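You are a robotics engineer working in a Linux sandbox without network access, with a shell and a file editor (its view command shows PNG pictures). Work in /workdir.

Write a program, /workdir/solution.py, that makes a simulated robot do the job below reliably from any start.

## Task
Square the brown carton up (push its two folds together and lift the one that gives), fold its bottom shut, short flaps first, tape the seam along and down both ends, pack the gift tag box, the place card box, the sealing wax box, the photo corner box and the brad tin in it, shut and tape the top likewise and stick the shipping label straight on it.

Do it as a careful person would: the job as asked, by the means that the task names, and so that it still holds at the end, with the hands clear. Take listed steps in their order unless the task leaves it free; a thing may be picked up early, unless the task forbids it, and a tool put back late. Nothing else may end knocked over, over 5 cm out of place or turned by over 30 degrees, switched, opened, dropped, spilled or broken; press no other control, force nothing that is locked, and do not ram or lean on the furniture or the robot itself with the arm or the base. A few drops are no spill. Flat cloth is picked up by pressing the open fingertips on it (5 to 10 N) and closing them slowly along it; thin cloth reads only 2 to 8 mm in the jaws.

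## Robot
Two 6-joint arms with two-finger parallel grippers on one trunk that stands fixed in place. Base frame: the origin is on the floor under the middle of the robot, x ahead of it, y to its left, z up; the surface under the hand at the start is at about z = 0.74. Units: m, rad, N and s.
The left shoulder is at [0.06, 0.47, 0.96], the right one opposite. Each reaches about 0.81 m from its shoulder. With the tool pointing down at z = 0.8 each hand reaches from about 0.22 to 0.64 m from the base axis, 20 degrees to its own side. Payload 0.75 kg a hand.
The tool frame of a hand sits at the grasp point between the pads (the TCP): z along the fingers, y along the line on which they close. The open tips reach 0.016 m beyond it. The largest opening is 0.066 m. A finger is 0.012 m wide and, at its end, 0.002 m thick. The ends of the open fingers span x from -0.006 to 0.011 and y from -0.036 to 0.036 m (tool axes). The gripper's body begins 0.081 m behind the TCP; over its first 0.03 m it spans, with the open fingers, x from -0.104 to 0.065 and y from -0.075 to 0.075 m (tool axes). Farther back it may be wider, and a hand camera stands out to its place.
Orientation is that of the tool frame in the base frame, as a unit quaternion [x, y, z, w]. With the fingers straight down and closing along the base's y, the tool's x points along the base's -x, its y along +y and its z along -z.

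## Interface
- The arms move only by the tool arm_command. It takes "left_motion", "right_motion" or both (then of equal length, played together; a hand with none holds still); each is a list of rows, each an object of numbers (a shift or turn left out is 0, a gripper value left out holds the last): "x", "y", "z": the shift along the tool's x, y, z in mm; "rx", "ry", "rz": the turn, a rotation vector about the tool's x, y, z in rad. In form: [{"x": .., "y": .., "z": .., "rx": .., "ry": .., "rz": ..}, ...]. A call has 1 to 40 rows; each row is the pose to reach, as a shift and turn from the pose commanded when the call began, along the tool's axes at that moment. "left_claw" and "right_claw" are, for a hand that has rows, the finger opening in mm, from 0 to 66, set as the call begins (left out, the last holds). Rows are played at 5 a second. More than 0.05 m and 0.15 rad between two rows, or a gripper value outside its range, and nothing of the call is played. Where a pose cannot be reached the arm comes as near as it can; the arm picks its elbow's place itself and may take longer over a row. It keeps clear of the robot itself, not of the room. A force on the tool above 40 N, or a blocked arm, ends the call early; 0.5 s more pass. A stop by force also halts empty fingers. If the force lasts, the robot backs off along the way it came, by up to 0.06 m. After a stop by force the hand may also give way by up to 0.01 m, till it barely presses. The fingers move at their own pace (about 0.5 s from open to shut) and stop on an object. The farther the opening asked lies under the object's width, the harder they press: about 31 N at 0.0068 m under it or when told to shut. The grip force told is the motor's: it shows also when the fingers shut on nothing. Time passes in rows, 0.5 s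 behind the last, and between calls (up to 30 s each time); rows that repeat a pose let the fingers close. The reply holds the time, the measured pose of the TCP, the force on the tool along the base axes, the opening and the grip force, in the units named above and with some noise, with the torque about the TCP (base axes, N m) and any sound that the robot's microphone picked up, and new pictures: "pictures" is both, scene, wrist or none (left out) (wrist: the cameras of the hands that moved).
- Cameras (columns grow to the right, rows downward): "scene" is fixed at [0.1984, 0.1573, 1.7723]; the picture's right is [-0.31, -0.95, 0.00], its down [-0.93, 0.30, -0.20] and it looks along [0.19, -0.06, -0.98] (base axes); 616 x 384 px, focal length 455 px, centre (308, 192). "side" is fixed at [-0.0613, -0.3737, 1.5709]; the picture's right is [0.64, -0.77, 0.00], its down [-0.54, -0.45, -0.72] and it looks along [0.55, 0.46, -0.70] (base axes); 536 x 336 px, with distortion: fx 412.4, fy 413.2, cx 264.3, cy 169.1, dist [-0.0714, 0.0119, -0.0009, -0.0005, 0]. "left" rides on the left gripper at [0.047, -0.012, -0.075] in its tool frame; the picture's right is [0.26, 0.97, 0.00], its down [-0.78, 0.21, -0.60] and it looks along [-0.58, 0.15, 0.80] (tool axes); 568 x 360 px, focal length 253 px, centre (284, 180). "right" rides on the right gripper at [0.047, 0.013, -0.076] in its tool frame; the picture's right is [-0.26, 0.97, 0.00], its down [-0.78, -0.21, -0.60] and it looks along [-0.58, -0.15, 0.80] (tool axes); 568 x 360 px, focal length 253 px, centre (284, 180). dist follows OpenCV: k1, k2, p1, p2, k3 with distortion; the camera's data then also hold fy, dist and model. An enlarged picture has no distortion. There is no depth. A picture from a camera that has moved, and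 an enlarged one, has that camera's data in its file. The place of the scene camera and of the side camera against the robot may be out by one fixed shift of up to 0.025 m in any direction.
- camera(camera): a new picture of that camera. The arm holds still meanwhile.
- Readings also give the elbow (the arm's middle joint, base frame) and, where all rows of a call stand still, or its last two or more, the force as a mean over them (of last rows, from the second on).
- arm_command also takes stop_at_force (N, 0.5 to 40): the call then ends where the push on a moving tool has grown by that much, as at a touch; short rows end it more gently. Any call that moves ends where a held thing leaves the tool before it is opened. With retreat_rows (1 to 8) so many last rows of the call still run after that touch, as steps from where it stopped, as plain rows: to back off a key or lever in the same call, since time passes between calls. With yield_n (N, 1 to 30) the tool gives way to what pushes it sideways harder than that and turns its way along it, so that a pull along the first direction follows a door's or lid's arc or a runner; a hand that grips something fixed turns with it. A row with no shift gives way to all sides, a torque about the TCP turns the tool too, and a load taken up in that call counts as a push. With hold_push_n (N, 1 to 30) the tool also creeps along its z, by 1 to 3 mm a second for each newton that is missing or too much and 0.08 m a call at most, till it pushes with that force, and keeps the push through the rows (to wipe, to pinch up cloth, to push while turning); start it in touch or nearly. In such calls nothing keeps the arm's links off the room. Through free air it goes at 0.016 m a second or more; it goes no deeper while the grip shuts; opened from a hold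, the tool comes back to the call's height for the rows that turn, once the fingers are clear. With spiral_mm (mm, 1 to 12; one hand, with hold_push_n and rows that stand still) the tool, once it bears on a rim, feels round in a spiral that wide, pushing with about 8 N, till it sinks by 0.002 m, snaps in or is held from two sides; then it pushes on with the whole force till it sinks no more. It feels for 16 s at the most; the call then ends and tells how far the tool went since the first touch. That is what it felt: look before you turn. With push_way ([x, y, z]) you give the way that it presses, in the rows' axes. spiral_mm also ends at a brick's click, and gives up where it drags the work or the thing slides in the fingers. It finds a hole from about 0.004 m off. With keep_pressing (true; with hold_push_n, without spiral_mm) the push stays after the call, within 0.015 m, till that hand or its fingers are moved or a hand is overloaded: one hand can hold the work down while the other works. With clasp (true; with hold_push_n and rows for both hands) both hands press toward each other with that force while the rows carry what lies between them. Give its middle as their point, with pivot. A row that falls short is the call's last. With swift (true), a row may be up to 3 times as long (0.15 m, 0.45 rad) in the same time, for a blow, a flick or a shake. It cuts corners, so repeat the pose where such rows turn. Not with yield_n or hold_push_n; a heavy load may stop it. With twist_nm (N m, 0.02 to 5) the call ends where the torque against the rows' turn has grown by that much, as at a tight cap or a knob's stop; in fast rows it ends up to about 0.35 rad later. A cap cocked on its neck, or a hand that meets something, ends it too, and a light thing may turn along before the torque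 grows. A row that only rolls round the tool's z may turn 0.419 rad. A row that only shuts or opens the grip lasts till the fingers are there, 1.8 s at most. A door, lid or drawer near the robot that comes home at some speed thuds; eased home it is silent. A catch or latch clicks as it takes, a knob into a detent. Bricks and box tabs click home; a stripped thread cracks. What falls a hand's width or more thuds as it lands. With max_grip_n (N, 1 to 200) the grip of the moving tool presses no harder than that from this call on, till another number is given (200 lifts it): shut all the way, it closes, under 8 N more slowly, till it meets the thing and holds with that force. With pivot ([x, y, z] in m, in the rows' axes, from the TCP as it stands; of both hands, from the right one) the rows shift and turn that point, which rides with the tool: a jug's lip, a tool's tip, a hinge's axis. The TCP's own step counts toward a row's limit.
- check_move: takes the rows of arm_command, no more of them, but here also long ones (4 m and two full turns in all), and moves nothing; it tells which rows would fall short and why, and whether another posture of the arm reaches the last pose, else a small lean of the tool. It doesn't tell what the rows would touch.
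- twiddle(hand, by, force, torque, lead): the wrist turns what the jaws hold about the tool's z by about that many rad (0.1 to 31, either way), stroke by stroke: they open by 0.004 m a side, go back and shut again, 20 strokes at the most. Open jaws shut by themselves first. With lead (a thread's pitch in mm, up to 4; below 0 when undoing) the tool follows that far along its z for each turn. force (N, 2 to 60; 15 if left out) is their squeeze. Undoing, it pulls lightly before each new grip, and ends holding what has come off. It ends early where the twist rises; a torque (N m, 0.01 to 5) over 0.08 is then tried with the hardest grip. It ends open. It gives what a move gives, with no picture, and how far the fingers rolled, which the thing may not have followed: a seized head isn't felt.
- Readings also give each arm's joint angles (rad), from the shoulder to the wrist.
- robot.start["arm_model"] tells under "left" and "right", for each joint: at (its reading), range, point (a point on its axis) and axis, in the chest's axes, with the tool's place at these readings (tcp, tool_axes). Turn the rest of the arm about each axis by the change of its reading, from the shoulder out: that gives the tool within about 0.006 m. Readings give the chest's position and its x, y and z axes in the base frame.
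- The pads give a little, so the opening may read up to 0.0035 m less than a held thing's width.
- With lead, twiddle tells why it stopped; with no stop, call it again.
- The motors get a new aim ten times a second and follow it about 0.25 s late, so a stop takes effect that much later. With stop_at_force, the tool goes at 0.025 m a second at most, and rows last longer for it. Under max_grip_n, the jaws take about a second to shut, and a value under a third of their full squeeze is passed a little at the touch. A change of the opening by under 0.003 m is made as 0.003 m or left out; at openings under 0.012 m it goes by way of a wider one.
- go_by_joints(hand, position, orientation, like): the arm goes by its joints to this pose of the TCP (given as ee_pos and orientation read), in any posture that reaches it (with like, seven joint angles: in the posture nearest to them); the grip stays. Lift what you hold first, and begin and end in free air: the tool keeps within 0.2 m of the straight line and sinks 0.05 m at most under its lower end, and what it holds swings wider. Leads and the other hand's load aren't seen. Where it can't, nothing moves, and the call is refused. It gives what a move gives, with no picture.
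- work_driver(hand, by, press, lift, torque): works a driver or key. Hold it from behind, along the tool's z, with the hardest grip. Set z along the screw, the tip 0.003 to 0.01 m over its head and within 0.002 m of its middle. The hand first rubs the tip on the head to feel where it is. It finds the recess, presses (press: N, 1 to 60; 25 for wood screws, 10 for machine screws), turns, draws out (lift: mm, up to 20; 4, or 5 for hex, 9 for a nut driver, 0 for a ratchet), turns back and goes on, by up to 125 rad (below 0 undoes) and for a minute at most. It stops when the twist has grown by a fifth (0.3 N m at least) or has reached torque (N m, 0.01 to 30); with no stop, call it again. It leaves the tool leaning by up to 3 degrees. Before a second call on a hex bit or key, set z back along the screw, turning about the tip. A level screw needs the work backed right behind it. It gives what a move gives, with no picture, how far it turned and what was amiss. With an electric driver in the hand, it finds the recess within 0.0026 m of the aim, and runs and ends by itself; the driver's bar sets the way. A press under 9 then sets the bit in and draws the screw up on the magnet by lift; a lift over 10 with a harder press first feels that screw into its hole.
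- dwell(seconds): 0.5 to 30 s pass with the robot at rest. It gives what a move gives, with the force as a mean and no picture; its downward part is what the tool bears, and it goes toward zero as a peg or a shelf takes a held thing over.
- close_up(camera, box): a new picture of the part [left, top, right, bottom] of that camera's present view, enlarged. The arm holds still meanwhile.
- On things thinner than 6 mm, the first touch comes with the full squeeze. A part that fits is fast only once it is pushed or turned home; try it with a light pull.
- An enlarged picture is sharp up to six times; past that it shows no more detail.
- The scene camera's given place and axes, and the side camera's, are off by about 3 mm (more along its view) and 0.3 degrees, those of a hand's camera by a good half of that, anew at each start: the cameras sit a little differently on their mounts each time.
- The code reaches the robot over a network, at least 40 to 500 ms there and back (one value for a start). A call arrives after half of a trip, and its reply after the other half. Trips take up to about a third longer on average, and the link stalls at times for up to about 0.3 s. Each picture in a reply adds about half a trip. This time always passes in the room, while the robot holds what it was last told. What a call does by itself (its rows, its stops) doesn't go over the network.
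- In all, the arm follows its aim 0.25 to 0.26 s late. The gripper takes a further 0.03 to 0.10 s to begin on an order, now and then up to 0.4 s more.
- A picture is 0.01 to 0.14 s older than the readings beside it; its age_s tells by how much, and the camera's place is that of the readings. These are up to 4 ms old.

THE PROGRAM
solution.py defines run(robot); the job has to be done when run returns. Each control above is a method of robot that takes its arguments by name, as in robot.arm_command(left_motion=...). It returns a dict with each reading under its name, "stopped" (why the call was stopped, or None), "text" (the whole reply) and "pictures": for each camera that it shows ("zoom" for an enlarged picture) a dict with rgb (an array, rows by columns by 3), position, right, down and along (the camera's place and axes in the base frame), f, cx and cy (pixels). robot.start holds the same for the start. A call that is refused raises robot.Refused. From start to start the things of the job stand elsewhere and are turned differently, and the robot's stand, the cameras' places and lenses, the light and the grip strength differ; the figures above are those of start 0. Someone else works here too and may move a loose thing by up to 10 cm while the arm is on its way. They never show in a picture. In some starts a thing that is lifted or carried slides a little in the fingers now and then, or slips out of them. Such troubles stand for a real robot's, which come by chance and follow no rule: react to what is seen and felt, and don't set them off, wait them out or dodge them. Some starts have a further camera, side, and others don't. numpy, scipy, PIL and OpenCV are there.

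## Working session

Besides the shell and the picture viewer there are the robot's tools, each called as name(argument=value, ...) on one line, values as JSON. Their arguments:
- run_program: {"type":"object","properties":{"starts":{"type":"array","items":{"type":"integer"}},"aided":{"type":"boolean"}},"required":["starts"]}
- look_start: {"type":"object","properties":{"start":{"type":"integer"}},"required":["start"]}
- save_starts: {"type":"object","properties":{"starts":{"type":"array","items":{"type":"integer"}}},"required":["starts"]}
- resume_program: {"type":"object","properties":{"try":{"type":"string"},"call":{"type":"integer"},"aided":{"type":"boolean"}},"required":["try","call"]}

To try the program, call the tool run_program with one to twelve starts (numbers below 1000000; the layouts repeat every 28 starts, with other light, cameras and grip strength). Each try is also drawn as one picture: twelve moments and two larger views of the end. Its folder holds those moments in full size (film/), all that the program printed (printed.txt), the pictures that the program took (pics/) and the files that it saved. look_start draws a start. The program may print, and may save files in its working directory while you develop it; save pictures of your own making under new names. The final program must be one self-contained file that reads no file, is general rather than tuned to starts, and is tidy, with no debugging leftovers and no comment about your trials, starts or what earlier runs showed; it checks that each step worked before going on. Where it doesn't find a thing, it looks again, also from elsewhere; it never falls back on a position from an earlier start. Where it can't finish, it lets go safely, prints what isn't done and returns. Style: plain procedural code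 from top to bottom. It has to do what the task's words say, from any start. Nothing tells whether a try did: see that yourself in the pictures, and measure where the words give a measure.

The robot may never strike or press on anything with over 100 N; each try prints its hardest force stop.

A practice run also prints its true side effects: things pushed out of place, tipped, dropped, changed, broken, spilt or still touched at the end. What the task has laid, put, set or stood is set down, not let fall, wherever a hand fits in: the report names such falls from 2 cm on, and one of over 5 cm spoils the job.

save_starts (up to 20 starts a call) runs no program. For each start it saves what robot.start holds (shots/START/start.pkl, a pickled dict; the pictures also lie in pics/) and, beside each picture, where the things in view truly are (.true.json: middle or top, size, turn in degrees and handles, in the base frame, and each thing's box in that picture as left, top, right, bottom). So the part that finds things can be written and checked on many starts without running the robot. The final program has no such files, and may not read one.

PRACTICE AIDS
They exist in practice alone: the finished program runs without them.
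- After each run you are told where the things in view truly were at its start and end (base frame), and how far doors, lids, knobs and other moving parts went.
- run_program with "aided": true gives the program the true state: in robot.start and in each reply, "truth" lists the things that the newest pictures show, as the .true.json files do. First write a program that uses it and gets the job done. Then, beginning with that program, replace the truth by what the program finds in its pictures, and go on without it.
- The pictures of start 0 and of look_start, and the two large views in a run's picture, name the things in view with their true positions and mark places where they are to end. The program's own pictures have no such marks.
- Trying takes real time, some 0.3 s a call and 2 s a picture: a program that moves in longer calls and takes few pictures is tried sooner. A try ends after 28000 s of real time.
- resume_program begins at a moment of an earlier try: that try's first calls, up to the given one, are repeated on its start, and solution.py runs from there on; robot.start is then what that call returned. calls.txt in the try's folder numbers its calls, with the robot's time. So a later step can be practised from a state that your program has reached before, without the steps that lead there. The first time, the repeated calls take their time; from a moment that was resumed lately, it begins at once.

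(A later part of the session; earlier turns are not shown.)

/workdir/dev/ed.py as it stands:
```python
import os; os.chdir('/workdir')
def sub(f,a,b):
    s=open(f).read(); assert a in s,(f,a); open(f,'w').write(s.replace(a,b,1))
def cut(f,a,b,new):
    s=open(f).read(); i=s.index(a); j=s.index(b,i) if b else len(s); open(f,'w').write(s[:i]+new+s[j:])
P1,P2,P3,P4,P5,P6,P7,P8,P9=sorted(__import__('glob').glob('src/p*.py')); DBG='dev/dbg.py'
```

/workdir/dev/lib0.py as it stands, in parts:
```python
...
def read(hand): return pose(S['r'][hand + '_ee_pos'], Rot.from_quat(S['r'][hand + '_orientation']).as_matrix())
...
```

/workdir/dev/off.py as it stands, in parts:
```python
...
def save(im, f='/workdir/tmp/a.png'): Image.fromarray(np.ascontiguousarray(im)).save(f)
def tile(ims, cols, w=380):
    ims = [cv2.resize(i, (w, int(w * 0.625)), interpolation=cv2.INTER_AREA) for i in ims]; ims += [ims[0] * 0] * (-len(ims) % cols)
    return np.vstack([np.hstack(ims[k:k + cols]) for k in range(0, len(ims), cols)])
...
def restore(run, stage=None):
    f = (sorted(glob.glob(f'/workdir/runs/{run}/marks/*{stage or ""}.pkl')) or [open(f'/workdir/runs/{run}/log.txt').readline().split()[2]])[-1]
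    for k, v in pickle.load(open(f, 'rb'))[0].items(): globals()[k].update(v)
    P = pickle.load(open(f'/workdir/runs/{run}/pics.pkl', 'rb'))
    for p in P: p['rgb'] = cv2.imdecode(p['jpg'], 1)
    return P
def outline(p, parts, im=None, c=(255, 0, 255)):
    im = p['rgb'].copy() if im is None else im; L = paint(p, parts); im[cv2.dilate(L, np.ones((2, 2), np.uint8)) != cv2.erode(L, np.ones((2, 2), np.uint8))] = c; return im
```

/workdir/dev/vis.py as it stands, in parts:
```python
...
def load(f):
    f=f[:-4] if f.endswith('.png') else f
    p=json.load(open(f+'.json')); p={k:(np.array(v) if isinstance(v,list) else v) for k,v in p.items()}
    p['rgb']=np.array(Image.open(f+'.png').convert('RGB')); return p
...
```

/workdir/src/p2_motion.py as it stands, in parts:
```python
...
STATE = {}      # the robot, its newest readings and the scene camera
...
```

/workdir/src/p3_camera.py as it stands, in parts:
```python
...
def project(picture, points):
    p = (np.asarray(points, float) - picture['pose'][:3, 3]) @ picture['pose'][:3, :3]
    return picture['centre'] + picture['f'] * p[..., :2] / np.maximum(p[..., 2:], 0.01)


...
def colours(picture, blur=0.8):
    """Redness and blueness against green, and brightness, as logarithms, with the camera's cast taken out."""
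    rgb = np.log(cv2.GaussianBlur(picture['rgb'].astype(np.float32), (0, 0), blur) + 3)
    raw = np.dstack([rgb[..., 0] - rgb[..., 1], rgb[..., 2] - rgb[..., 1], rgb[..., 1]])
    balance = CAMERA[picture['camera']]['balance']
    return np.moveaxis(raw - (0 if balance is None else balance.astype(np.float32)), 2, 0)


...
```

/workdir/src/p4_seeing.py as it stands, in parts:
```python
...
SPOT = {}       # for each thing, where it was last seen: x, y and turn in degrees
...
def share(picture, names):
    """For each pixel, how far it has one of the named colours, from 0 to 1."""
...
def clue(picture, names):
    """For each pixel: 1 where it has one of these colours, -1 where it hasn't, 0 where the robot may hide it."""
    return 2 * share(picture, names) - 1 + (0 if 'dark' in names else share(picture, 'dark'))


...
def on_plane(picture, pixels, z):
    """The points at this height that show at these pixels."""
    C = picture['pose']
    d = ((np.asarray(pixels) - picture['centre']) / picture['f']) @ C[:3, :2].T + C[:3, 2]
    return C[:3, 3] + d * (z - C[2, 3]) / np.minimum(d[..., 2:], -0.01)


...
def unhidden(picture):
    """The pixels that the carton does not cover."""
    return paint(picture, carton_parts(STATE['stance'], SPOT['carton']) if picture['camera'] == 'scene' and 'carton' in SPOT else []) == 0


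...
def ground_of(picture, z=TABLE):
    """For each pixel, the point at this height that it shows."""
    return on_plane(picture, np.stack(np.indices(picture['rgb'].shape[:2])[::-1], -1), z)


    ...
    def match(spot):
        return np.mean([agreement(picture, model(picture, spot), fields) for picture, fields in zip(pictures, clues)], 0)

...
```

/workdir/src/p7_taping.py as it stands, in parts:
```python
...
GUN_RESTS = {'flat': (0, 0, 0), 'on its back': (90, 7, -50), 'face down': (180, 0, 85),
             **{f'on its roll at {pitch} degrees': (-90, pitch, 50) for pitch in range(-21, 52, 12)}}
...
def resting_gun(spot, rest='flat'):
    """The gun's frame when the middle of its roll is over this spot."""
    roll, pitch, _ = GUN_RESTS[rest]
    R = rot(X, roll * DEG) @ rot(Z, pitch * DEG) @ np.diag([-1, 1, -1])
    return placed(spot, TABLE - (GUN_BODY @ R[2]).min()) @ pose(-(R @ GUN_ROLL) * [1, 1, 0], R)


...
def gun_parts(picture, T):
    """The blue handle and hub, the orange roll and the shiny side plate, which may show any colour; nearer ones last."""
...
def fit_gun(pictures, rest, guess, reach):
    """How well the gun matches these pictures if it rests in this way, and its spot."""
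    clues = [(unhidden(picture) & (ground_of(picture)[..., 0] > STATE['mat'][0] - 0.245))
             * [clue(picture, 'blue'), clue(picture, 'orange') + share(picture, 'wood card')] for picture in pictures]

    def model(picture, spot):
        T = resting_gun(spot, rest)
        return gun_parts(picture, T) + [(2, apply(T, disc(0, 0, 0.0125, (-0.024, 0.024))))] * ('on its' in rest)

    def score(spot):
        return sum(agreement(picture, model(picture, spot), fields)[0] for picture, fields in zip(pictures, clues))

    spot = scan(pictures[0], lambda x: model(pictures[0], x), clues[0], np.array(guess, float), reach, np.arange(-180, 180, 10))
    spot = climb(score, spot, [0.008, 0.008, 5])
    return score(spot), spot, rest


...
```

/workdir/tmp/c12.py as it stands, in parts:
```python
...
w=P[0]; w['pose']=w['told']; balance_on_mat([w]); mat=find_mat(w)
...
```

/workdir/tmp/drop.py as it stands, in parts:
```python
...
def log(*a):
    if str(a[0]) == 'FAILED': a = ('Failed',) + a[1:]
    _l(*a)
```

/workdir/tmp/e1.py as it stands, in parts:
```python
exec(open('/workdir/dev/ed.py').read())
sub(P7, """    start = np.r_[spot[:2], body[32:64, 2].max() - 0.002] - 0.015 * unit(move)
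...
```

```bash
cd /workdir; sed -n 1,135p src/p4_seeing.py
```

```text
# ------------------------------------------------------------------ seeing

SPOT = {}       # for each thing, where it was last seen: x, y and turn in degrees
PALETTE = dict(grey=(0.04, -0.08), card=(0.26, -0.4), wood=(0.53, -0.63), orange=(0.45, -1.0), mat=(-0.35, -0.27),
               green=(-0.17, -0.36), pink=(0.21, -0.03), red=(0.85, -0.2), blue=(-0.22, 0.24))
# For each thing to pack: length, width, height and the colours of its box.
ITEMS = {'place card box': (0.095, 0.055, 0.03, 'pink red'), 'gift tag box': (0.09, 0.052, 0.028, 'green mat'),
         'sealing wax box': (0.1, 0.04, 0.024, 'red'), 'photo corner box': (0.06, 0.045, 0.026, 'blue'),
         'brad tin': (0.046, 0.046, 0.022, 'card wood orange')}
# The ways that such a thing may come to rest, and how each one rests now. One that stands has its label toward its -y.
ITEM_RESTS = {'label up': np.eye(3), 'label down': rot(X, np.pi), 'on its side': rot(X, np.pi / 2),
              'on its end': rot(X, np.pi / 2) @ rot(Z, np.pi / 2)}
REST = dict.fromkeys(ITEMS, 'label up')
TRAY_FLOOR, LABEL_HEIGHT = 0.745, 0.815
LABEL_MATCH = 0.48      # more than for other things, as the empty feeder matches in part
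LENGTH, BREADTH, HEIGHT, FLAP = 0.227, 0.153, 0.096, (0.076, 0.072)
# For each way the carton rests: the turn of its axes (length, breadth, toward the open end), its middle's height,
# and how far the flaps of the other end are shut.
STANCES = {'lying': (rot(X, -np.pi / 2), 0.8175, 0), 'inverted': (np.eye(3), 0.864, 0),
           'on its side': (rot(X, -np.pi / 2), 0.8175, 90), 'upright': (np.eye(3), 0.791, 90)}


def share(picture, names):
    """For each pixel, how far it has one of the named colours, from 0 to 1."""
    if 'shares' not in picture:
        red, blue, light = colours(picture)
        far = np.array([(red - r) ** 2 + (blue - b) ** 2 for r, b in PALETTE.values()])
        weight = np.exp((far.min(0) - far) / 0.015)
        lit = np.clip((light - 3.2) / 0.4, 0, 1)
        shares = picture['shares'] = dict(zip(PALETTE, weight / weight.sum(0) * lit))
        bright = np.clip((light - 4.75) / 0.3, 0, 1)
        shares['white'] = shares['grey'] * bright
        shares['dark'] = 1 - lit + (shares['grey'] + shares['pink']) * (1 - bright)
        shares['pink'] = shares['pink'] * bright
        shares['paper'] = np.maximum(shares['white'], np.clip(2 - 20 * np.hypot(red - 0.14, blue + 0.21), 0, 1) * bright)
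        shares['gold'] = np.clip(2 - 10 * np.hypot(red - 0.23, blue + 0.72), 0, 1) * lit
    return sum(picture['shares'][name] for name in names.split())


def clue(picture, names):
    """For each pixel: 1 where it has one of these colours, -1 where it hasn't, 0 where the robot may hide it."""
    return 2 * share(picture, names) - 1 + (0 if 'dark' in names else share(picture, 'dark'))


def paint(picture, parts):
    """An image of which part shows where. A part is (number, points of a convex body); later ones cover earlier ones."""
    image = np.zeros(picture['rgb'].shape[:2], np.uint8)
    for number, points in parts:
        cv2.fillConvexPoly(image, cv2.convexHull(np.round(16 * project(picture, points)).astype(np.int32)), number, shift=4)
    return image


def agreement(picture, parts, clues):
    """How well the parts agree with the clues, one for each number: in sum, and as a mean from -1 to 1."""
    image = paint(picture, parts)
    u, v, w, h = cv2.boundingRect(image)
    image = image[v:v + h, u:u + w]
    total = sum(float(field[v:v + h, u:u + w][image == k + 1].sum()) for k, field in enumerate(clues))
    return total, total / max(np.count_nonzero(image), 1)


def climb(score, x, steps, rounds=5):
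    """Search from x for the highest score, in ever finer steps."""
    x = np.array(x, float)
    best = score(x)
    for moves in (np.diag(steps)[np.flatnonzero(steps)] / 2 ** k for k in range(rounds)):
        for _ in range(15):
            start = x
            for move in list(moves) + [None]:
                for trial in [2 * x - start] if move is None else [x + move, x - move]:
                    value = score(trial)
                    if value > best:
                        best, x = value, trial
                        break
            if x is start:
                break
    return x


def on_plane(picture, pixels, z):
    """The points at this height that show at these pixels."""
    C = picture['pose']
    d = ((np.asarray(pixels) - picture['centre']) / picture['f']) @ C[:3, :2].T + C[:3, 2]
    return C[:3, 3] + d * (z - C[2, 3]) / np.minimum(d[..., 2:], -0.01)


def scan(picture, model, clues, guess, reach, turns):
    """The place within reach of the guess, and the turn, at which a model agrees best with the clues."""
    found = []
    small = [cv2.resize(field.astype(np.float32), None, fx=0.5, fy=0.5, interpolation=cv2.INTER_AREA) for field in clues]
    z = np.mean(model(guess)[-1][1][:, 2])
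    middle = on_plane(picture, np.array(picture['rgb'].shape[1::-1]) / 2, z)
    for turn in turns:
        image = paint(picture, model(np.r_[middle[:2], guess[2] + turn, guess[3:]]))[::2, ::2]
        u, v, w, h = cv2.boundingRect(image)
        anchor = np.clip((project(picture, middle) / 2 - [u, v]).astype(int), 0, [w - 1, h - 1])
        score = sum(cv2.filter2D(field, -1, (image[v:v + h, u:u + w] == k + 1).astype(np.float32), anchor=tuple(anchor.tolist()),
                                 borderType=cv2.BORDER_CONSTANT) for k, field in enumerate(small))
        spots = on_plane(picture, 2 * np.stack(np.indices(score.shape)[::-1], -1), z)[..., :2]
        score[np.linalg.norm(spots - guess[:2], axis=2) > reach] = -1e9
        found.append((score.max(), np.r_[spots.reshape(-1, 2)[score.argmax()], guess[2] + turn, guess[3:]]))
    return max(found, key=lambda option: option[0])[1]


def disc(x, y, radius, heights):
    return np.array([[x + radius * np.cos(a), y + radius * np.sin(a), z] for a in np.arange(16) * np.pi / 8 for z in heights])


def shape_of(name):
    """A thing's parts in its own frame, and the colours that they show in."""
    if name == 'tape gun':
        return [(1, corners((-0.19, -0.062), (-0.037, -0.017), (0.757, 0.781))), (2, disc(0, 0, 0.053, (0.748, 0.797))),
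                (1, disc(0, 0, 0.037, (0.798,)))], ['blue', 'orange wood card']
    if name == 'label':
        return [(1, corners((-0.025, 0.08), (-0.052, 0.052), (LABEL_HEIGHT,))),
                (2, corners((-0.057, 0.057), (-0.038, 0.038), (LABEL_HEIGHT,)))], ['dark', 'white']
    if name == 'stuck label':
        top = STANCES['upright'][1] + HEIGHT / 2 + 0.002
        return [(1, corners((-0.07, 0.07), (-0.051, 0.051), (top,))),
                (2, corners((-0.057, 0.057), (-0.038, 0.038), (top,)))], ['card wood orange', 'white']
    length, breadth, height, paints = ITEMS[name]
    a, b, rest = length / 2, breadth / 2, REST[name]
    if length != breadth:
        body, label = corners((-a, a), (-b, b), (0, height)), corners((0.0065 - a, a - 0.0065), (0.0065 - b, b - 0.0065), (height,))
    elif rest == 'label up':
        return [(1, disc(0, 0, a + 0.003, (TRAY_FLOOR + height,))), (2, disc(0, 0, a - 0.0055, (TRAY_FLOOR + height,)))], [paints, 'paper']
    else:
        body, label, paints = disc(0, 0, a, (0, height)), disc(0, 0, a - 0.0055, (height,)), 'gold'
    body, label = ((points - height / 2 * Z) @ ITEM_RESTS[rest].T for points in (body, label))
    lift = (TRAY_FLOOR - body[:, 2].min()) * Z
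    return [(1, body + lift), (2, label + lift)], [paints, 'paper'] if rest == 'label up' else [paints]
```

```bash
cd /workdir; cat > tmp/g4.py <<'E'
exec(open('/workdir/dev/off.py').read())
ims=[]
for run,st,i in (('181_start132','drop3',147),('181_start134','drop1',66)):
    P=restore(run,st); p=P[i]; p.pop('shares',None)
    print(run, STATE['mat'], SPOT['carton'], STATE['stance'])
    m=(unhidden(p) & (ground_of(p)[..., 0] > STATE['mat'][0] - 0.245))
    c=m*[clue(p,'blue'), clue(p,'orange')+share(p,'wood card')]
    ims+=[p['rgb']]+[np.dstack([np.clip((x+1)*127,0,255).astype(np.uint8)]*3) for x in c]
    middle=np.r_[STATE['mat']-[0,0.2],0]
    for r in GUN_RESTS:
        s,sp,_=fit_gun([p],r,middle,0.45); print(r,int(s),np.round(sp,3))
save(tile(ims,3,500))
E
python3 tmp/g4.py; grep -n "^GUN_RESTS" -A16 src/p7_taping.py
```

```text
181_start132 [ 0.5325 -0.0475] [  0.386   -0.0236 137.8866  87.      45.      90.      45.      90.    ] inverted
flat 0 [   0.41   -0.1  -141.25]
on its back 0 [  0.37    0.092 150.   ]
face down 36 [   0.416   -0.109 -120.   ]
on its roll at -21 degrees -73 [   0.428   -0.088 -131.25 ]
on its roll at -9 degrees -398 [ 0.632 -0.695 -8.75 ]
on its roll at 3 degrees 1 [  0.539  -0.653 100.   ]
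on its roll at 15 degrees 0 [ 0.542 -0.661 96.875]
on its roll at 27 degrees 0 [ 0.43  -0.598 25.   ]
on its roll at 39 degrees 2 [ 0.35   0.084 72.5  ]
on its roll at 51 degrees 0 [  0.341  -0.04  -30.   ]
181_start134 [0.483 0.001] [  0.3753  -0.0198 138.4686  88.      45.      90.      45.      90.    ] inverted
flat 0 [  0.193  -0.269 -59.375]
on its back 0 [  0.233  -0.501 -75.312]
face down 0 [ 0.199 -0.558 12.188]
on its roll at -21 degrees 15 [  0.873  -0.327 152.5  ]
on its roll at -9 degrees 18 [  0.862  -0.328 152.5  ]
on its roll at 3 degrees 19 [  0.867  -0.333 155.   ]
on its roll at 15 degrees 19 [  0.862  -0.321 166.25 ]
on its roll at 27 degrees 18 [  0.881  -0.327 169.062]
on its roll at 39 degrees 19 [  0.878  -0.33  164.688]
on its roll at 51 degrees 19 [  0.879  -0.327 167.5  ]
12:GUN_RESTS = {'flat': (0, 0, 0), 'on its back': (90, 7, -50), 'face down': (180, 0, 85),
13-             **{f'on its roll at {pitch} degrees': (-90, pitch, 50) for pitch in range(-21, 52, 12)}}
14-GUN_WEIGHT, GUN_CENTRE, SHOULDER_TORQUE = 4.2, np.array([0.133, 0.045, 0]), 14.6
15-# With the forearm level and the gun over its place, the wrist swings from the posture that picks it up to the one that tapes.
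16-CARRY = np.array([[yaw, lift, 1.72 - lift, 1.57, bend, -1.57] for yaw, lift, bend in ((0.25, 0.15, 1.5), (0.42, -0.05, 0.45), (0.72, -0.08, -0.45))])
17-# The roller's way, as (along the seam, over the top, lean of the handle).
18-TO_WALL = [(-0.18, 0.04, -15), (-0.15, -0.01, -60), (-0.143, -0.037, -60), (-0.135, -0.035, -60)]
19-UP_WALL = [(-0.126, -0.034, -60), (-0.126, -0.015, -63), (-0.126, 0.035, -63)]
20-TO_TOP = [(-0.108, 0.035, 5), (-0.101, 0.0125, 5)]
21-ALONG_TOP = [(-0.055, 0.0125, 5), (0.04, 0.0125, 5)]
22-TEAR_OFF = [(0.03, 0.055, 0), (-0.065, 0.06, 0)]
23-
24-
25-def rolling(spot, stations, grip):
26-    """The tool poses that put the gun's roller at these stations."""
27-    a, n = heading(spot[2]), heading(spot[2] - 90)
28-    return [pose(on_top(spot, along - 0.003, 0, up), frame(n, Z * np.cos(lean * DEG) + a * np.sin(lean * DEG))) @ inverse(grip)
```

View /workdir/tmp/a.png

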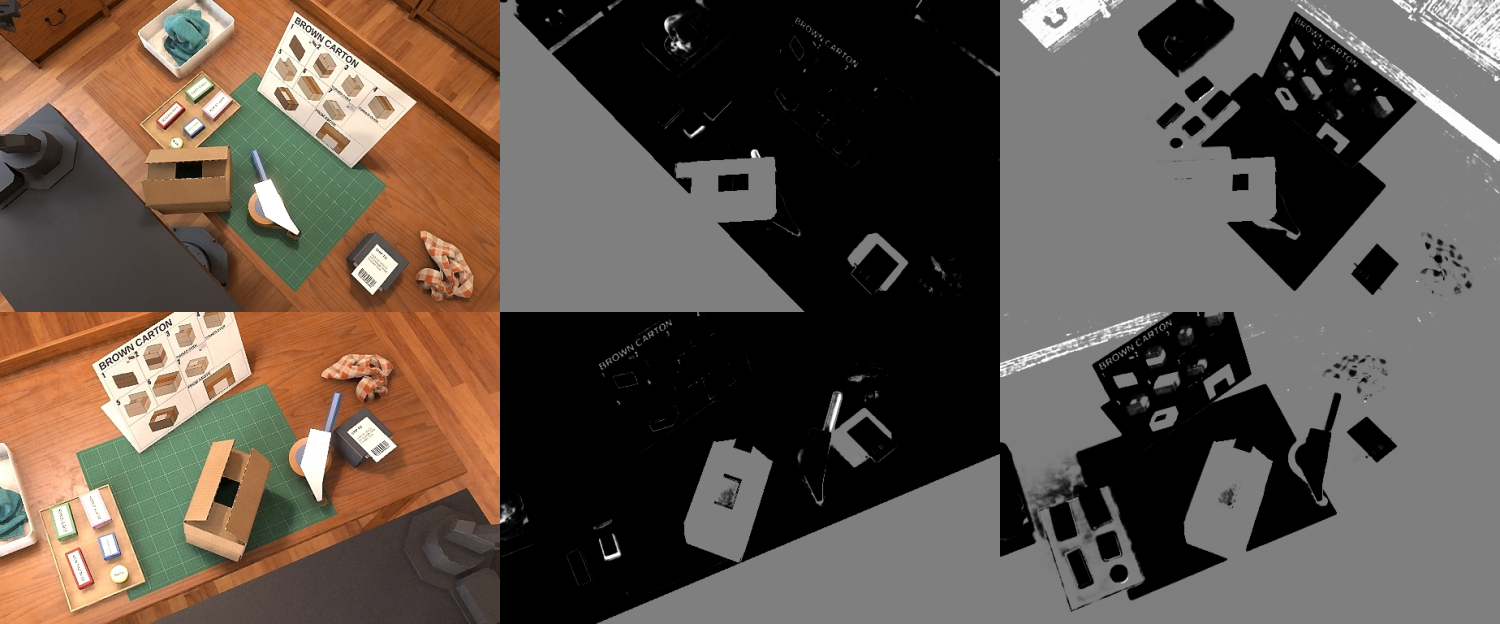

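```bash
cd /workdir; cat > tmp/g4.py <<'E'
exec(open('/workdir/dev/off.py').read())
ims=[]
for run,st,i,px in (('181_start132','drop3',147,(328,262)),('181_start134','drop1',66,(385,180))):
    P=restore(run,st); p=P[i]; p.pop('shares',None)
    if '132' in run: SPOT['carton'][:3]=[0.3,0.1,137]
    g=np.r_[on_plane(p,np.array(px),0.77)[:2],0]
    out=[]
    for r in GUN_RESTS:
        s,sp,_=fit_gun([p],r,g,0.03); out.append((s,sp,r)); print(r,int(s),np.round(sp,3))
    s,sp,r=out[0]
    u=project(p,np.r_[sp[:2],0.77]).astype(int)
    m=(unhidden(p) & (ground_of(p)[..., 0] > STATE['mat'][0] - 0.245))
    c=m*[clue(p,'blue'), clue(p,'orange')+share(p,'wood card')]
    crop=lambda im: cv2.resize(im[u[1]-100:u[1]+60,u[0]-128:u[0]+128],None,fx=3,fy=3,interpolation=cv2.INTER_NEAREST)
    ims+=[crop(outline(p,gun_parts(p,resting_gun(sp,r))))]+[crop(np.dstack([np.clip((x+1)*127,0,255).astype(np.uint8)]*3)) for x in c]
save(tile(ims,3,520))
E
python3 tmp/g4.py; sed -n 150,162p runs/181_start132/log.txt | cut -c1-200; tail -30 runs/181_start132/printed.txt
```

```text
flat -1198 [   0.421   -0.115 -137.188]
on its back -887 [   0.389   -0.103 -140.   ]
face down 26 [   0.421   -0.116 -117.5  ]
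on its roll at -21 degrees -881 [   0.424   -0.078 -135.625]
on its roll at -9 degrees -987 [  0.386  -0.13  -70.   ]
on its roll at 3 degrees -963 [  0.377  -0.116 -64.688]
on its roll at 15 degrees -976 [  0.376  -0.109 -66.25 ]
on its roll at 27 degrees -931 [   0.391   -0.108 -136.25 ]
on its roll at 39 degrees -896 [   0.396   -0.086 -143.75 ]
on its roll at 51 degrees -934 [   0.398   -0.084 -146.25 ]
flat -516 [  0.381  -0.388 125.   ]
on its back -259 [  0.38   -0.364 155.625]
face down -165 [  0.432  -0.292 135.   ]
on its roll at -21 degrees -35 [  0.355  -0.349 155.   ]
on its roll at -9 degrees -47 [  0.364  -0.348 156.562]
on its roll at 3 degrees -150 [  0.386  -0.339 151.25 ]
on its roll at 15 degrees -137 [  0.37   -0.34  157.812]
on its roll at 27 degrees -148 [  0.353  -0.337 165.   ]
on its roll at 39 degrees -796 [  0.383  -0.331 -55.   ]
on its roll at 51 degrees -721 [  0.447  -0.268 -44.375]
 848 tape gun right 138 [ 513 -285] 2.8 m0.94
 862 grip 139 F34 seat [ 0.9  0.  -1.4  0.9] w21.8 roller [-293  151  -84] true [-0.1  0.2  1.5 -1.1] [-299  152  -85]
 867 grip 141 F33 seat [-1.  -0.  -0.1  2.5] w21.8 roller [-166   74  107] true [ 0.5 -0.1  0.5  4.3] [-170   69  106]
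 871 DROP B 0.55 [ 455 -170 1157]
 873 heard: thud
 875 Failed drop3 see_grip Failed the tape gun has left the hand ['see_grip:2683', 'see_grip:1858']
 879 MARK drop3 call 484 real 1285
 879 tape gun scene 143 [ 393 -416] 32.3 m0.11
 879 tape gun scene 144 [ 375 -405] 40.3 m0.10
 879 carton 145 inverted [323  91] 135.6 [ 89  46 100  50  88] m0.48 d [-63 114] 
 879 carton 146 inverted [323  91] 135.9 [89 46 98 52 84] m0.48 d [0 0] 
 879 fit_gun [147] ('at -21 degrees', 62, [1022, -300, -119]) (' at -9 degrees', 1, [294, 103, 30])
 879 fit_gun [148] (' at 51 degrees', 532, [996, -350, -15]) ('at -21 degrees', 424, [1018, -313, -117])
DROPS ['A108', 'D216', 'C100', 'BSTUCK']
```

View /workdir/tmp/a.png

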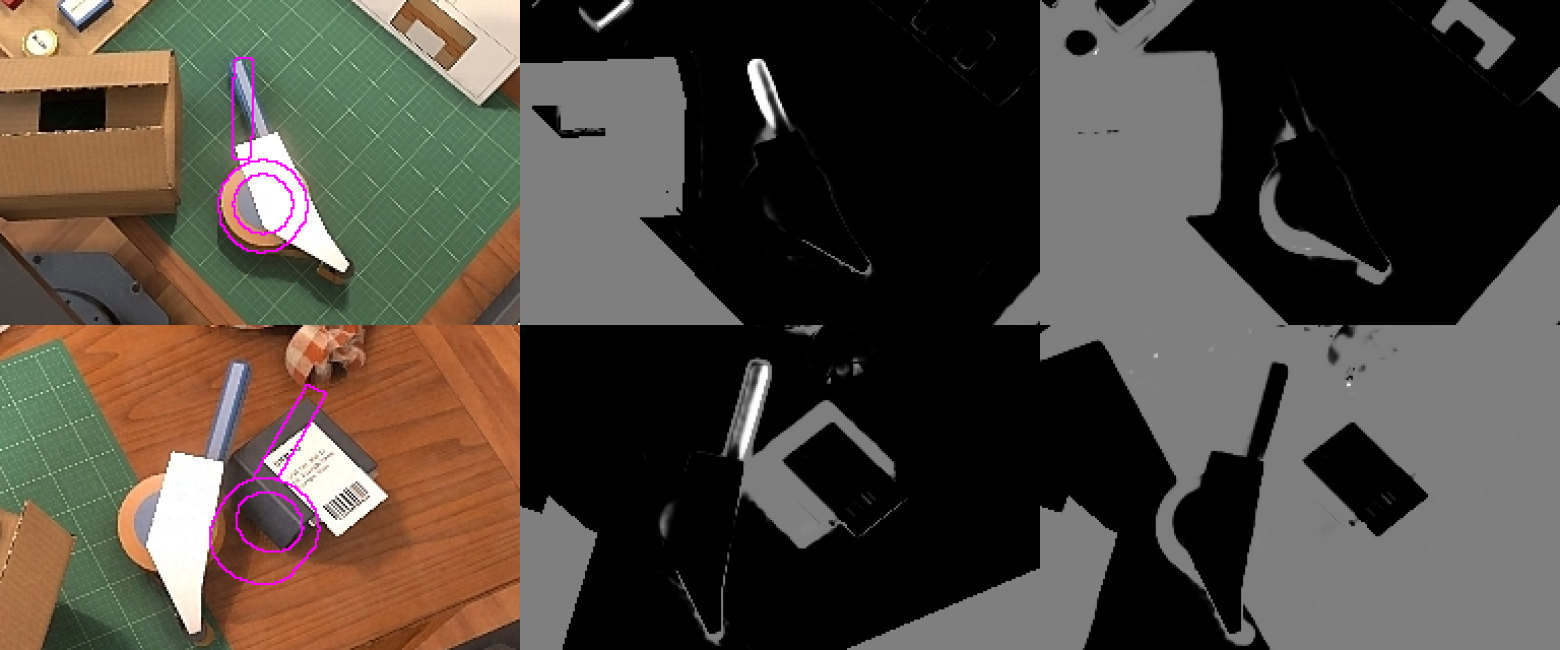

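```bash
cd /workdir; grep -n "^def colours" -A14 src/p3_camera.py; grep -l "fit_gun" runs/*/log.txt | wc -l; cat > tmp/g5.py <<'E'
exec(open('/workdir/dev/off.py').read())
for run,st,i,pts in (('181_start132','drop3',147,dict(hub=(320,258),hand=(317,200),hand2=(320,210),plate=(335,255),sheet=(400,60),label=(455,335),roll=(310,262),rail=(520,80),rail2=(560,110))),('181_start134','drop1',66,dict(hub=(372,180),hand=(411,120),hand2=(408,135),plate=(390,180),sheet=(230,90),label=(450,145),roll=(363,180)))):
    P=restore(run,st); p=P[i]; p.pop('shares',None)
    r,b,l=colours(p)
    for k,(u,v) in pts.items(): print(k,p['rgb'][v,u],np.round([r[v,u],b[v,u],l[v,u]],2), np.round(on_plane(p,np.array([u,v]),0.74),2))
E
python3 tmp/g5.py; grep -n "fit_gun" dev/dbg.py
```

```text
59:def colours(picture, blur=0.8):
60-    """Redness and blueness against green, and brightness, as logarithms, with the camera's cast taken out."""
61-    rgb = np.log(cv2.GaussianBlur(picture['rgb'].astype(np.float32), (0, 0), blur) + 3)
62-    raw = np.dstack([rgb[..., 0] - rgb[..., 1], rgb[..., 2] - rgb[..., 1], rgb[..., 1]])
63-    balance = CAMERA[picture['camera']]['balance']
64-    return np.moveaxis(raw - (0 if balance is None else balance.astype(np.float32)), 2, 0)
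65-
66-
67-def is_mat(picture):
68-    red, blue, light = colours(picture, 1.5)
69-    return (red < -0.13) & (red > -0.62) & (blue < -0.11) & (light > 3.3)
70-
71-
72-def balance_on_mat(pictures):
73-    CAMERA[pictures[0]['camera']]['balance'] = None
46
hub [147 148 159] [-0.03  0.07  5.13] [ 0.41 -0.11  0.74]
hand [196 207 235] [-0.09  0.14  5.28] [0.52 0.01 0.74]
hand2 [ 99 112 135] [-0.11  0.14  5.08] [ 0.5  -0.02  0.74]
plate [255 255 255] [-0.03 -0.01  5.67] [ 0.44 -0.13  0.74]
sheet [255 253 232] [-0.02 -0.09  5.64] [1.01 0.13 0.74]
label [253 249 232] [-0.02 -0.08  5.66] [ 0.51 -0.47  0.74]
roll [222 151  99] [ 0.34 -0.41  5.17] [ 0.39 -0.1   0.74]
rail [176 102  52] [ 0.51 -0.66  4.77] [ 1.2  -0.17  0.74]
rail2 [163  95  47] [ 0.51 -0.66  4.69] [ 1.2  -0.31  0.74]
hub [221 219 226] [-0.05  0.02  5.37] [ 0.44 -0.29  0.74]
hand [183 185 212] [-0.08  0.12  5.28] [ 0.55 -0.45  0.74]
hand2 [134 143 171] [-0.11  0.16  5.05] [ 0.51 -0.42  0.74]
plate [255 255 255] [-0.06 -0.01  5.62] [ 0.43 -0.33  0.74]
sheet [240 215 196] [ 0.05 -0.1   5.42] [ 0.79 -0.08  0.74]
label [251 247 232] [-0.05 -0.07  5.59] [ 0.45 -0.5   0.74]
roll [228 169 135] [ 0.25 -0.23  5.14] [ 0.45 -0.27  0.74]
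71:_fit_gun = fit_gun
72:def fit_gun(pictures, rest, guess, reach):
73:    r = _fit_gun(pictures, rest, guess, reach); DEV.setdefault('gunfits', []).append(r)
74:    if rest == list(GUN_RESTS)[-1]: log('fit_gun', [p['n'] for p in pictures], *[(f[2][-14:], int(f[0]), np.round(f[1] * [1000, 1000, 1]).astype(int).tolist()) for f in sorted(DEV.pop('gunfits'), key=lambda f: -f[0])[:2]])
```

```bash
cd /workdir; cp -r src src_bak_181; python3 - <<'E'
exec(open('/workdir/dev/ed.py').read())
sub(P4,"""        shares['gold'] =""","""        shares['glare'] = shares['white'] * np.clip((blue - 0.01) / 0.08, 0, 1)
        shares['gold'] =""")
sub(P7,"""    clues = [(unhidden(picture) & (ground_of(picture)[..., 0] > STATE['mat'][0] - 0.245))
             * [clue(picture, 'blue'), clue(picture, 'orange') + share(picture, 'wood card')] for picture in pictures]""",
"""    clues = [(unhidden(picture) & (np.abs(ground_of(picture)[..., 0] - STATE['mat'][0] - 0.11) < 0.355))
             * [clue(picture, 'blue glare'), clue(picture, 'orange') + share(picture, 'wood card')] for picture in pictures]""")
E
cat > tmp/g6.py <<'E'
exec(open('/workdir/dev/off.py').read())
import re, os
from multiprocessing import Pool
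cv2.setNumThreads(1)
def job(run):
    L=open(f'/workdir/runs/{run}/log.txt').read().split('\n'); out=[]; st=None; cart=None
    fits=[]
    for l in L:
        m=re.match(r' *\d+ MARK (\w+)',l)
        if m: st=m.group(1); first=True
        m=re.match(r' *\d+ carton \d+ (\w[\w ]*) \[ *(-?\d+) +(-?\d+)\] (-?[\d.]+) \[([^\]]*)\]',l)
        if m: cart=(m.group(1),np.r_[int(m.group(2))/1000,int(m.group(3))/1000,float(m.group(4)),[float(x) for x in m.group(5).split()]])
        m=re.match(r" *\d+ fit_gun (\[[\d, ]*\]) (\(.*?\]\))",l)
        if m and st and st.startswith('drop'): fits.append((st,cart,eval(m.group(1)),eval(m.group(2))))
    seen=set()
    for k,f in enumerate(fits[:-1]):
        if f[0] in seen or len(f[2])!=1: continue
        seen.add(f[0])
        try: P=restore(run,f[0])
        except Exception as e: continue
        if f[1]: STATE['stance'],SPOT['carton']=f[1]
        p=P[f[2][0]]; p.pop('shares',None); c=P[fits[k+1][2][0]]; c.pop('shares',None)
        b=max((fit_gun([p],r,np.r_[STATE['mat']-[0,0.2],0],0.45) for r in GUN_RESTS),key=lambda x:x[0])
        b2=max((fit_gun([c],r,b[1],0.06) for r in GUN_RESTS),key=lambda x:x[0])
        out.append(f"{run[:3]}_{run[9:]} {f[0][4:]} old {f[3][1]} {f[3][2]} {fits[k+1][3][1]} {fits[k+1][3][0][-10:]} | new {int(b[0])} {np.round(b[1]*[1000,1000,1]).astype(int).tolist()} {int(b2[0])} {b2[2][-10:]}")
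    return out
runs=sorted(os.path.basename(r) for r in glob.glob('/workdir/runs/181_*'))
with Pool(8) as pool:
    for o in pool.map(job,runs): print('\n'.join(o))
E
nproc; time python3 tmp/g6.py
```

```text
2
181_120 0 old 1131 [541, -175, 132] 4441 face down | new 1058 [540, -174, 131] 4355 face down
181_120 1 old 3658 [651, -278, 62] 14892 flat | new 3525 [651, -278, 62] 14768 flat
181_120 2 old 1201 [578, -184, 145] 4847 face down | new 1139 [578, -185, 145] 4742 face down
181_121 0 old 1300 [555, -328, 112] 5315 21 degrees | new 1250 [555, -328, 112] 5233 21 degrees
181_121 1 old 701 [541, -331, 117] 2808 face down | new 654 [540, -331, 117] 2803 face down
181_121 2 old 780 [614, -471, 133] 2786 face down | new 742 [614, -468, 133] 2717 face down
181_122 0 old 1084 [408, -295, 105] 3906 face down | new 798 [418, -296, 101] 3944 face down
181_122 1 old 2415 [448, -173, -152] 8282 21 degrees | new 2465 [448, -173, -152] 8423 21 degrees
181_123 0 old 1223 [650, -332, 128] 5862 21 degrees | new 1148 [650, -332, 128] 5673 21 degrees
181_123 1 old 1584 [577, -126, -182] 6879 flat | new 1517 [575, -127, -183] 6915 flat
181_123 2 old 719 [472, -258, 125] 2982 face down | new 672 [471, -257, 125] 2943 face down
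181_123 3 old 1775 [580, -335, 90] 7547 21 degrees | new 1647 [579, -336, 90] 7382 21 degrees
181_125 0 old 1508 [545, -287, 121] 6640 21 degrees | new 1439 [545, -287, 121] 6430 21 degrees
181_125 1 old 3069 [534, -283, 70] 12083  3 degrees | new 3024 [536, -282, 75] 11921  3 degrees
181_125 2 old 2458 [367, -156, -115] 8415 flat | new 2339 [366, -156, -115] 8283 flat
181_127 0 old 910 [620, -58, -98] 3885 face down | new 865 [620, -59, -98] 3748 face down
181_127 1 old 1575 [603, -134, 138] 6557 flat | new 1453 [603, -135, 138] 6407 flat
181_129 0 old 440 [670, -525, -40] 1305 face down | new 432 [666, -523, -40] 1330 face down
181_129 1 old 886 [561, -299, -175] 2931 face down | new 822 [561, -299, -175] 2846 face down
181_132 0 old 1336 [321, -248, -190] 3811 flat | new 1276 [320, -248, -190] 3800 flat
181_132 1 old 619 [432, -336, -183] 1999 face down | new 587 [431, -337, -182] 1926 face down
181_132 2 old 1016 [575, -178, 130] 4117 51 degrees | new 983 [564, -165, 134] 4039 51 degrees
181_132 3 old 62 [1022, -300, -119] 532 51 degrees | new 201 [421, -117, -117] 0 flat
181_133 0 old 1923 [563, -100, 151] 8114 flat | new 1801 [563, -100, 151] 7955 flat
181_133 2 old 2335 [791, -250, 141] 9842 flat | new 2200 [791, -250, 141] 9724 flat
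181_134 0 old 995 [294, -320, -118] 3493 21 degrees | new 1464 [301, -322, -115] 5118 21 degrees
181_134 1 old 10 [885, -328, 158] 1403  3 degrees | new 272 [613, -530, -40] 1751 face down
181_135 0 old 3294 [627, -442, 64] 13550 flat | new 3149 [627, -441, 65] 13419 flat
181_135 1 old 1463 [607, -319, 117] 6687 21 degrees | new 1377 [607, -320, 117] 6462 21 degrees
181_135 2 old 1432 [596, -328, -186] 5860 face down | new 1395 [596, -328, -186] 5760 face down
181_136 0 old 1455 [673, -197, 169] 5985 21 degrees | new 1402 [675, -197, 169] 5887 21 degrees
181_136 1 old 2205 [686, -337, 128] 9044 flat | new 2069 [685, -337, 128] 8859 flat
real	2m15.822s
user	4m25.573s
sys	0m2.418s
```

```bash
cd /workdir; cat > tmp/g7.py <<'E'
import re, os, glob, pickle, cv2, numpy as np
from PIL import Image
ims=[]
for f in sorted(glob.glob('/workdir/runs/*/log.txt')):
    run=f.split('/')[-2]
    if int(run[:3])<170: continue
    rows=[(eval(m.group(1)),eval(m.group(2))) for m in (re.match(r" *\d+ fit_gun (\[[\d, ]*\]) (\(.*?\]\))",l) for l in open(f)) if m]
    rows=[r for r in rows if len(r[0])==2 and r[1][0]=='face down']
    if not rows: continue
    P=pickle.load(open(f'/workdir/runs/{run}/pics.pkl','rb'))
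    for r in rows[:1]:
        for i in r[0]:
            im=cv2.imdecode(P[i]['jpg'],1); cv2.putText(im,f'{run[:3]}_{run[9:]}:{i} {r[1][2][2]}',(4,34),0,1.2,(255,255,0),3); ims.append(cv2.resize(im,(250,156),interpolation=cv2.INTER_AREA))
print(len(ims)); ims=ims[:36]; ims+=[ims[0]*0]*(-len(ims)%6)
Image.fromarray(np.vstack([np.hstack(ims[k:k+6]) for k in range(0,len(ims),6)])).save('/workdir/tmp/a.png')
E
python3 tmp/g7.py; grep -n "fit_gun\|RESULT" runs/181_start129/log.txt | head -12 | cut -c1-160
```

```text
42
42: 379 fit_gun [48] ('face down', 440, [670, -525, -40]) ('on its back', 390, [676, -499, -41])
43: 379 fit_gun [49] ('face down', 1305, [664, -520, -40]) (' at 15 degrees', 1296, [649, -464, -40])
44: 395 fit_gun [49, 50] (' at 15 degrees', 4105, [651, -460, -39]) ('l at 3 degrees', 3138, [680, -441, -28])
50: 432 fit_gun [55] ('face down', 891, [519, -287, -165]) ('on its back', 123, [791, -283, 0])
51: 432 fit_gun [56] ('face down', 2767, [521, -286, -165]) ('at -21 degrees', 7, [539, -326, -159])
52: 449 fit_gun [56, 57] ('face down', 3746, [520, -285, -166]) ('on its back', -1427, [551, -342, -153])
60: 489 fit_gun [64] ('face down', 871, [519, -287, -165]) ('on its back', 118, [791, -283, 0])
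61: 489 fit_gun [65] ('face down', 2690, [521, -286, -165]) ('at -21 degrees', -19, [536, -327, -159])
62: 506 fit_gun [65, 66] ('face down', 3719, [519, -286, -166]) ('on its back', -1269, [550, -342, -153])
68: 555 fit_gun [71] ('at -21 degrees', 1750, [341, -287, -155]) (' at -9 degrees', 1742, [341, -293, -151])
69: 555 fit_gun [72] ('at -21 degrees', 4402, [344, -289, -154]) (' at -9 degrees', 4371, [342, -290, -151])
70: 572 fit_gun [72, 73] ('at -21 degrees', 9363, [344, -289, -154]) (' at -9 degrees', 8875, [339, -291, -152])
```

View /workdir/tmp/a.png

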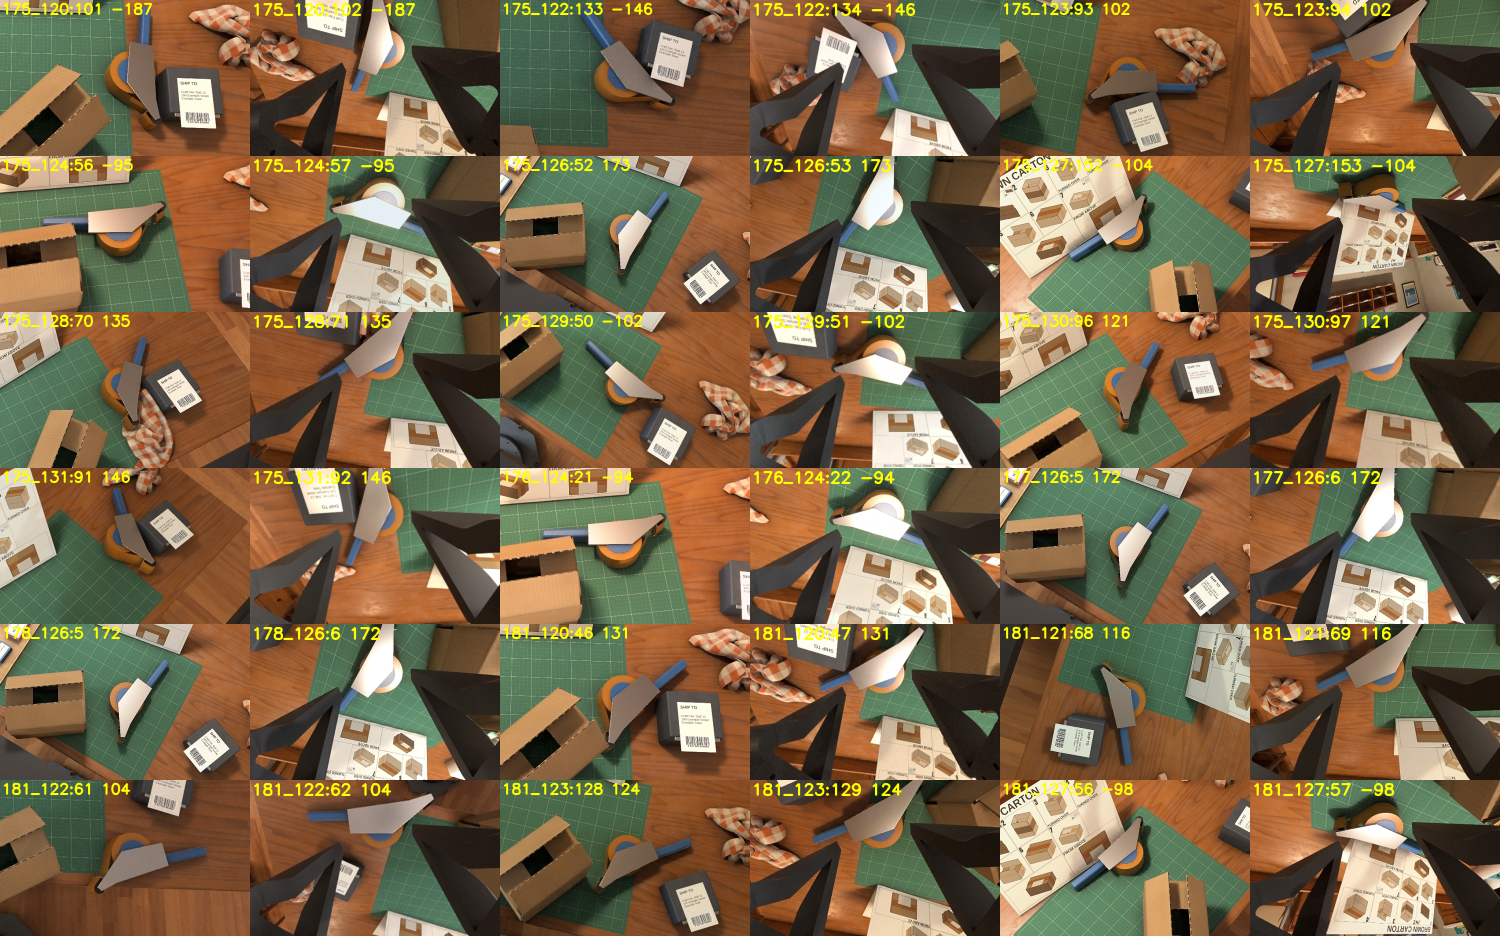

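```bash
cd /workdir; python3 - <<'E'
exec(open('/workdir/dev/ed.py').read())
sub(P7,"""             * [clue(picture, 'blue glare'), clue(picture, 'orange') + share(picture, 'wood card')] for picture in pictures]""",
"""             * [clue(picture, 'blue glare'), clue(picture, 'orange') + share(picture, 'wood card'),
                0.15 * (rest == 'face down') * (share(picture, 'white') - share(picture, 'wood orange mat'))] for picture in pictures]""")
E
cat > tmp/g4.py <<'E'
exec(open('/workdir/dev/off.py').read())
ims=[]
for run,st,i,px in (('181_start132','drop3',147,(328,262)),('181_start134','drop1',66,(385,180)),('181_start122','drop0',61,(260,230))):
    P=restore(run,st); p=P[i]; p.pop('shares',None)
    if '132' in run: SPOT['carton'][:3]=[0.32,0.09,137]
    g=np.r_[on_plane(p,np.array(px),0.77)[:2],0]
    s,sp,r=fit_gun([p],'face down',g,0.03 if i!=61 else 0.1); print(int(s),sp)
    u=project(p,np.r_[sp[:2],0.77]).astype(int); k=3 if i!=61 else 1.5
    im=outline(p,gun_parts(p,resting_gun(sp,r)))
    a=int(240/k); ims+=[cv2.resize(cv2.getRectSubPix(x,(int(a*3.2),a*2),(float(u[0]),float(u[1]-20*(i!=61)))),(768,480),interpolation=cv2.INTER_CUBIC) for x in (p['rgb'],im)]
save(tile(ims[::2]+ims[1::2],3,520))
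E
python3 tmp/g4.py
```

```text
440 [   0.4223   -0.1148 -117.5   ]
345 [  0.434   -0.2921 135.    ]
4572 [  0.4095  -0.2956 104.0625]
```

View /workdir/tmp/a.png

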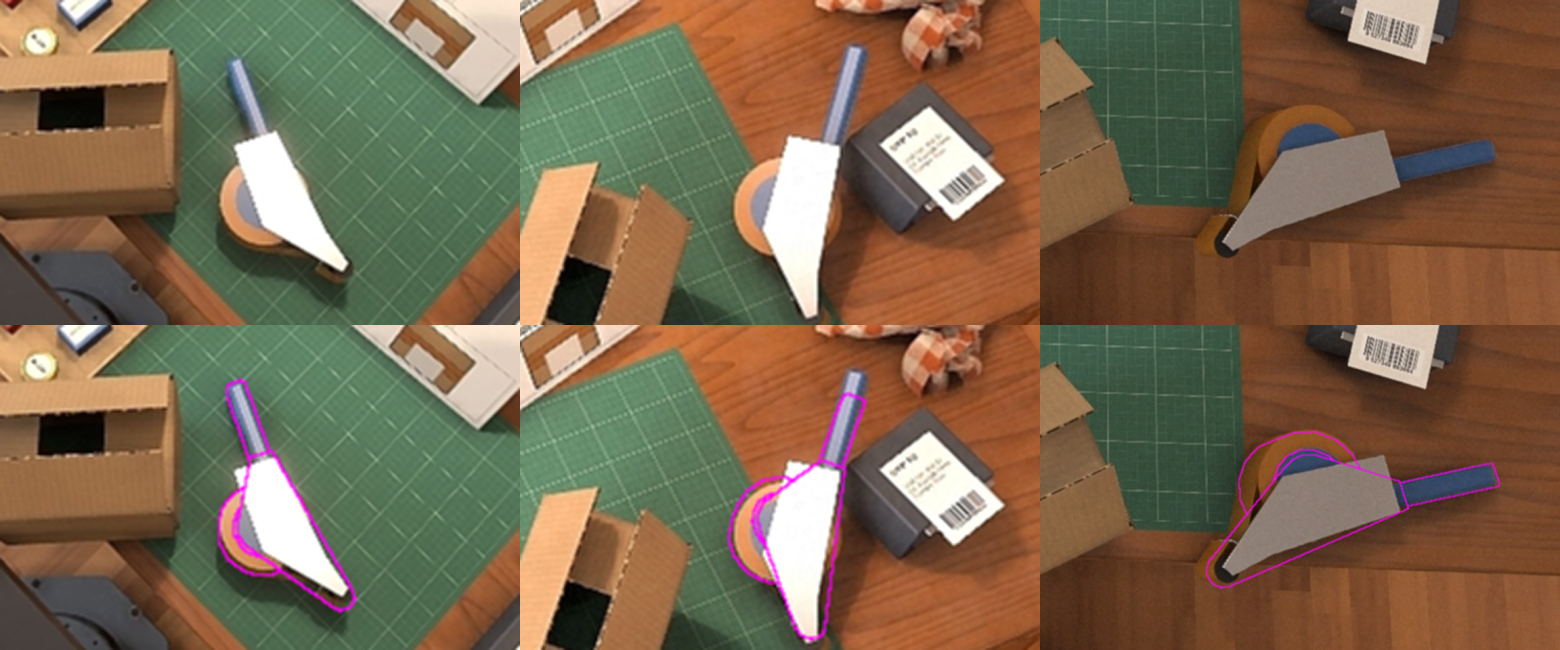

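```bash
cd /workdir; time python3 tmp/g6.py | awk '{print}' | grep -v "XXX" | cut -c1-140
```

```text
181_120 0 old 1131 [541, -175, 132] 4441 face down | new 1115 [542, -174, 131] 4529 face down
181_120 1 old 3658 [651, -278, 62] 14892 flat | new 3525 [651, -278, 62] 14768 flat
181_120 2 old 1201 [578, -184, 145] 4847 face down | new 1141 [578, -185, 145] 4724 face down
181_121 0 old 1300 [555, -328, 112] 5315 21 degrees | new 1250 [555, -328, 112] 5233 21 degrees
181_121 1 old 701 [541, -331, 117] 2808 face down | new 776 [542, -330, 116] 3256 face down
181_121 2 old 780 [614, -471, 133] 2786 face down | new 830 [614, -471, 134] 3020 face down
181_122 0 old 1084 [408, -295, 105] 3906 face down | new 1218 [408, -295, 105] 4564 face down
181_122 1 old 2415 [448, -173, -152] 8282 21 degrees | new 2465 [448, -173, -152] 8423 21 degrees
181_123 0 old 1223 [650, -332, 128] 5862 21 degrees | new 1148 [650, -332, 128] 5673 21 degrees
181_123 1 old 1584 [577, -126, -182] 6879 flat | new 1517 [575, -127, -183] 6915 flat
181_123 2 old 719 [472, -258, 125] 2982 face down | new 734 [471, -257, 125] 3136 face down
181_123 3 old 1775 [580, -335, 90] 7547 21 degrees | new 1647 [579, -336, 90] 7382 21 degrees
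181_125 0 old 1508 [545, -287, 121] 6640 21 degrees | new 1439 [545, -287, 121] 6430 21 degrees
181_125 1 old 3069 [534, -283, 70] 12083  3 degrees | new 3024 [536, -282, 75] 11921  3 degrees
181_125 2 old 2458 [367, -156, -115] 8415 flat | new 2339 [366, -156, -115] 8283 flat
181_127 0 old 910 [620, -58, -98] 3885 face down | new 990 [621, -58, -98] 4203 face down
181_127 1 old 1575 [603, -134, 138] 6557 flat | new 1453 [603, -135, 138] 6407 flat
181_129 0 old 440 [670, -525, -40] 1305 face down | new 671 [492, -290, 135] 2181 face down
181_129 1 old 886 [561, -299, -175] 2931 face down | new 869 [561, -300, -175] 2984 face down
181_132 0 old 1336 [321, -248, -190] 3811 flat | new 1276 [320, -248, -190] 3800 flat
181_132 1 old 619 [432, -336, -183] 1999 face down | new 688 [430, -336, -182] 2232 face down
181_132 2 old 1016 [575, -178, 130] 4117 51 degrees | new 983 [564, -165, 134] 4039 51 degrees
181_132 3 old 62 [1022, -300, -119] 532 51 degrees | new 440 [422, -115, -118] 191 face down
181_133 0 old 1923 [563, -100, 151] 8114 flat | new 1801 [563, -100, 151] 7955 flat
181_133 2 old 2335 [791, -250, 141] 9842 flat | new 2200 [791, -250, 141] 9724 flat
181_134 0 old 995 [294, -320, -118] 3493 21 degrees | new 1464 [301, -322, -115] 5118 21 degrees
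181_134 1 old 10 [885, -328, 158] 1403  3 degrees | new 345 [434, -292, 135] 1693 -9 degrees
181_135 0 old 3294 [627, -442, 64] 13550 flat | new 3149 [627, -441, 65] 13419 flat
181_135 1 old 1463 [607, -319, 117] 6687 21 degrees | new 1377 [607, -320, 117] 6462 21 degrees
181_135 2 old 1432 [596, -328, -186] 5860 face down | new 1351 [597, -328, -186] 5640 face down
181_136 0 old 1455 [673, -197, 169] 5985 21 degrees | new 1402 [675, -197, 169] 5887 21 degrees
181_136 1 old 2205 [686, -337, 128] 9044 flat | new 2069 [685, -337, 128] 8859 flat
real	2m59.409s
user	5m50.422s
sys	0m2.207s
```

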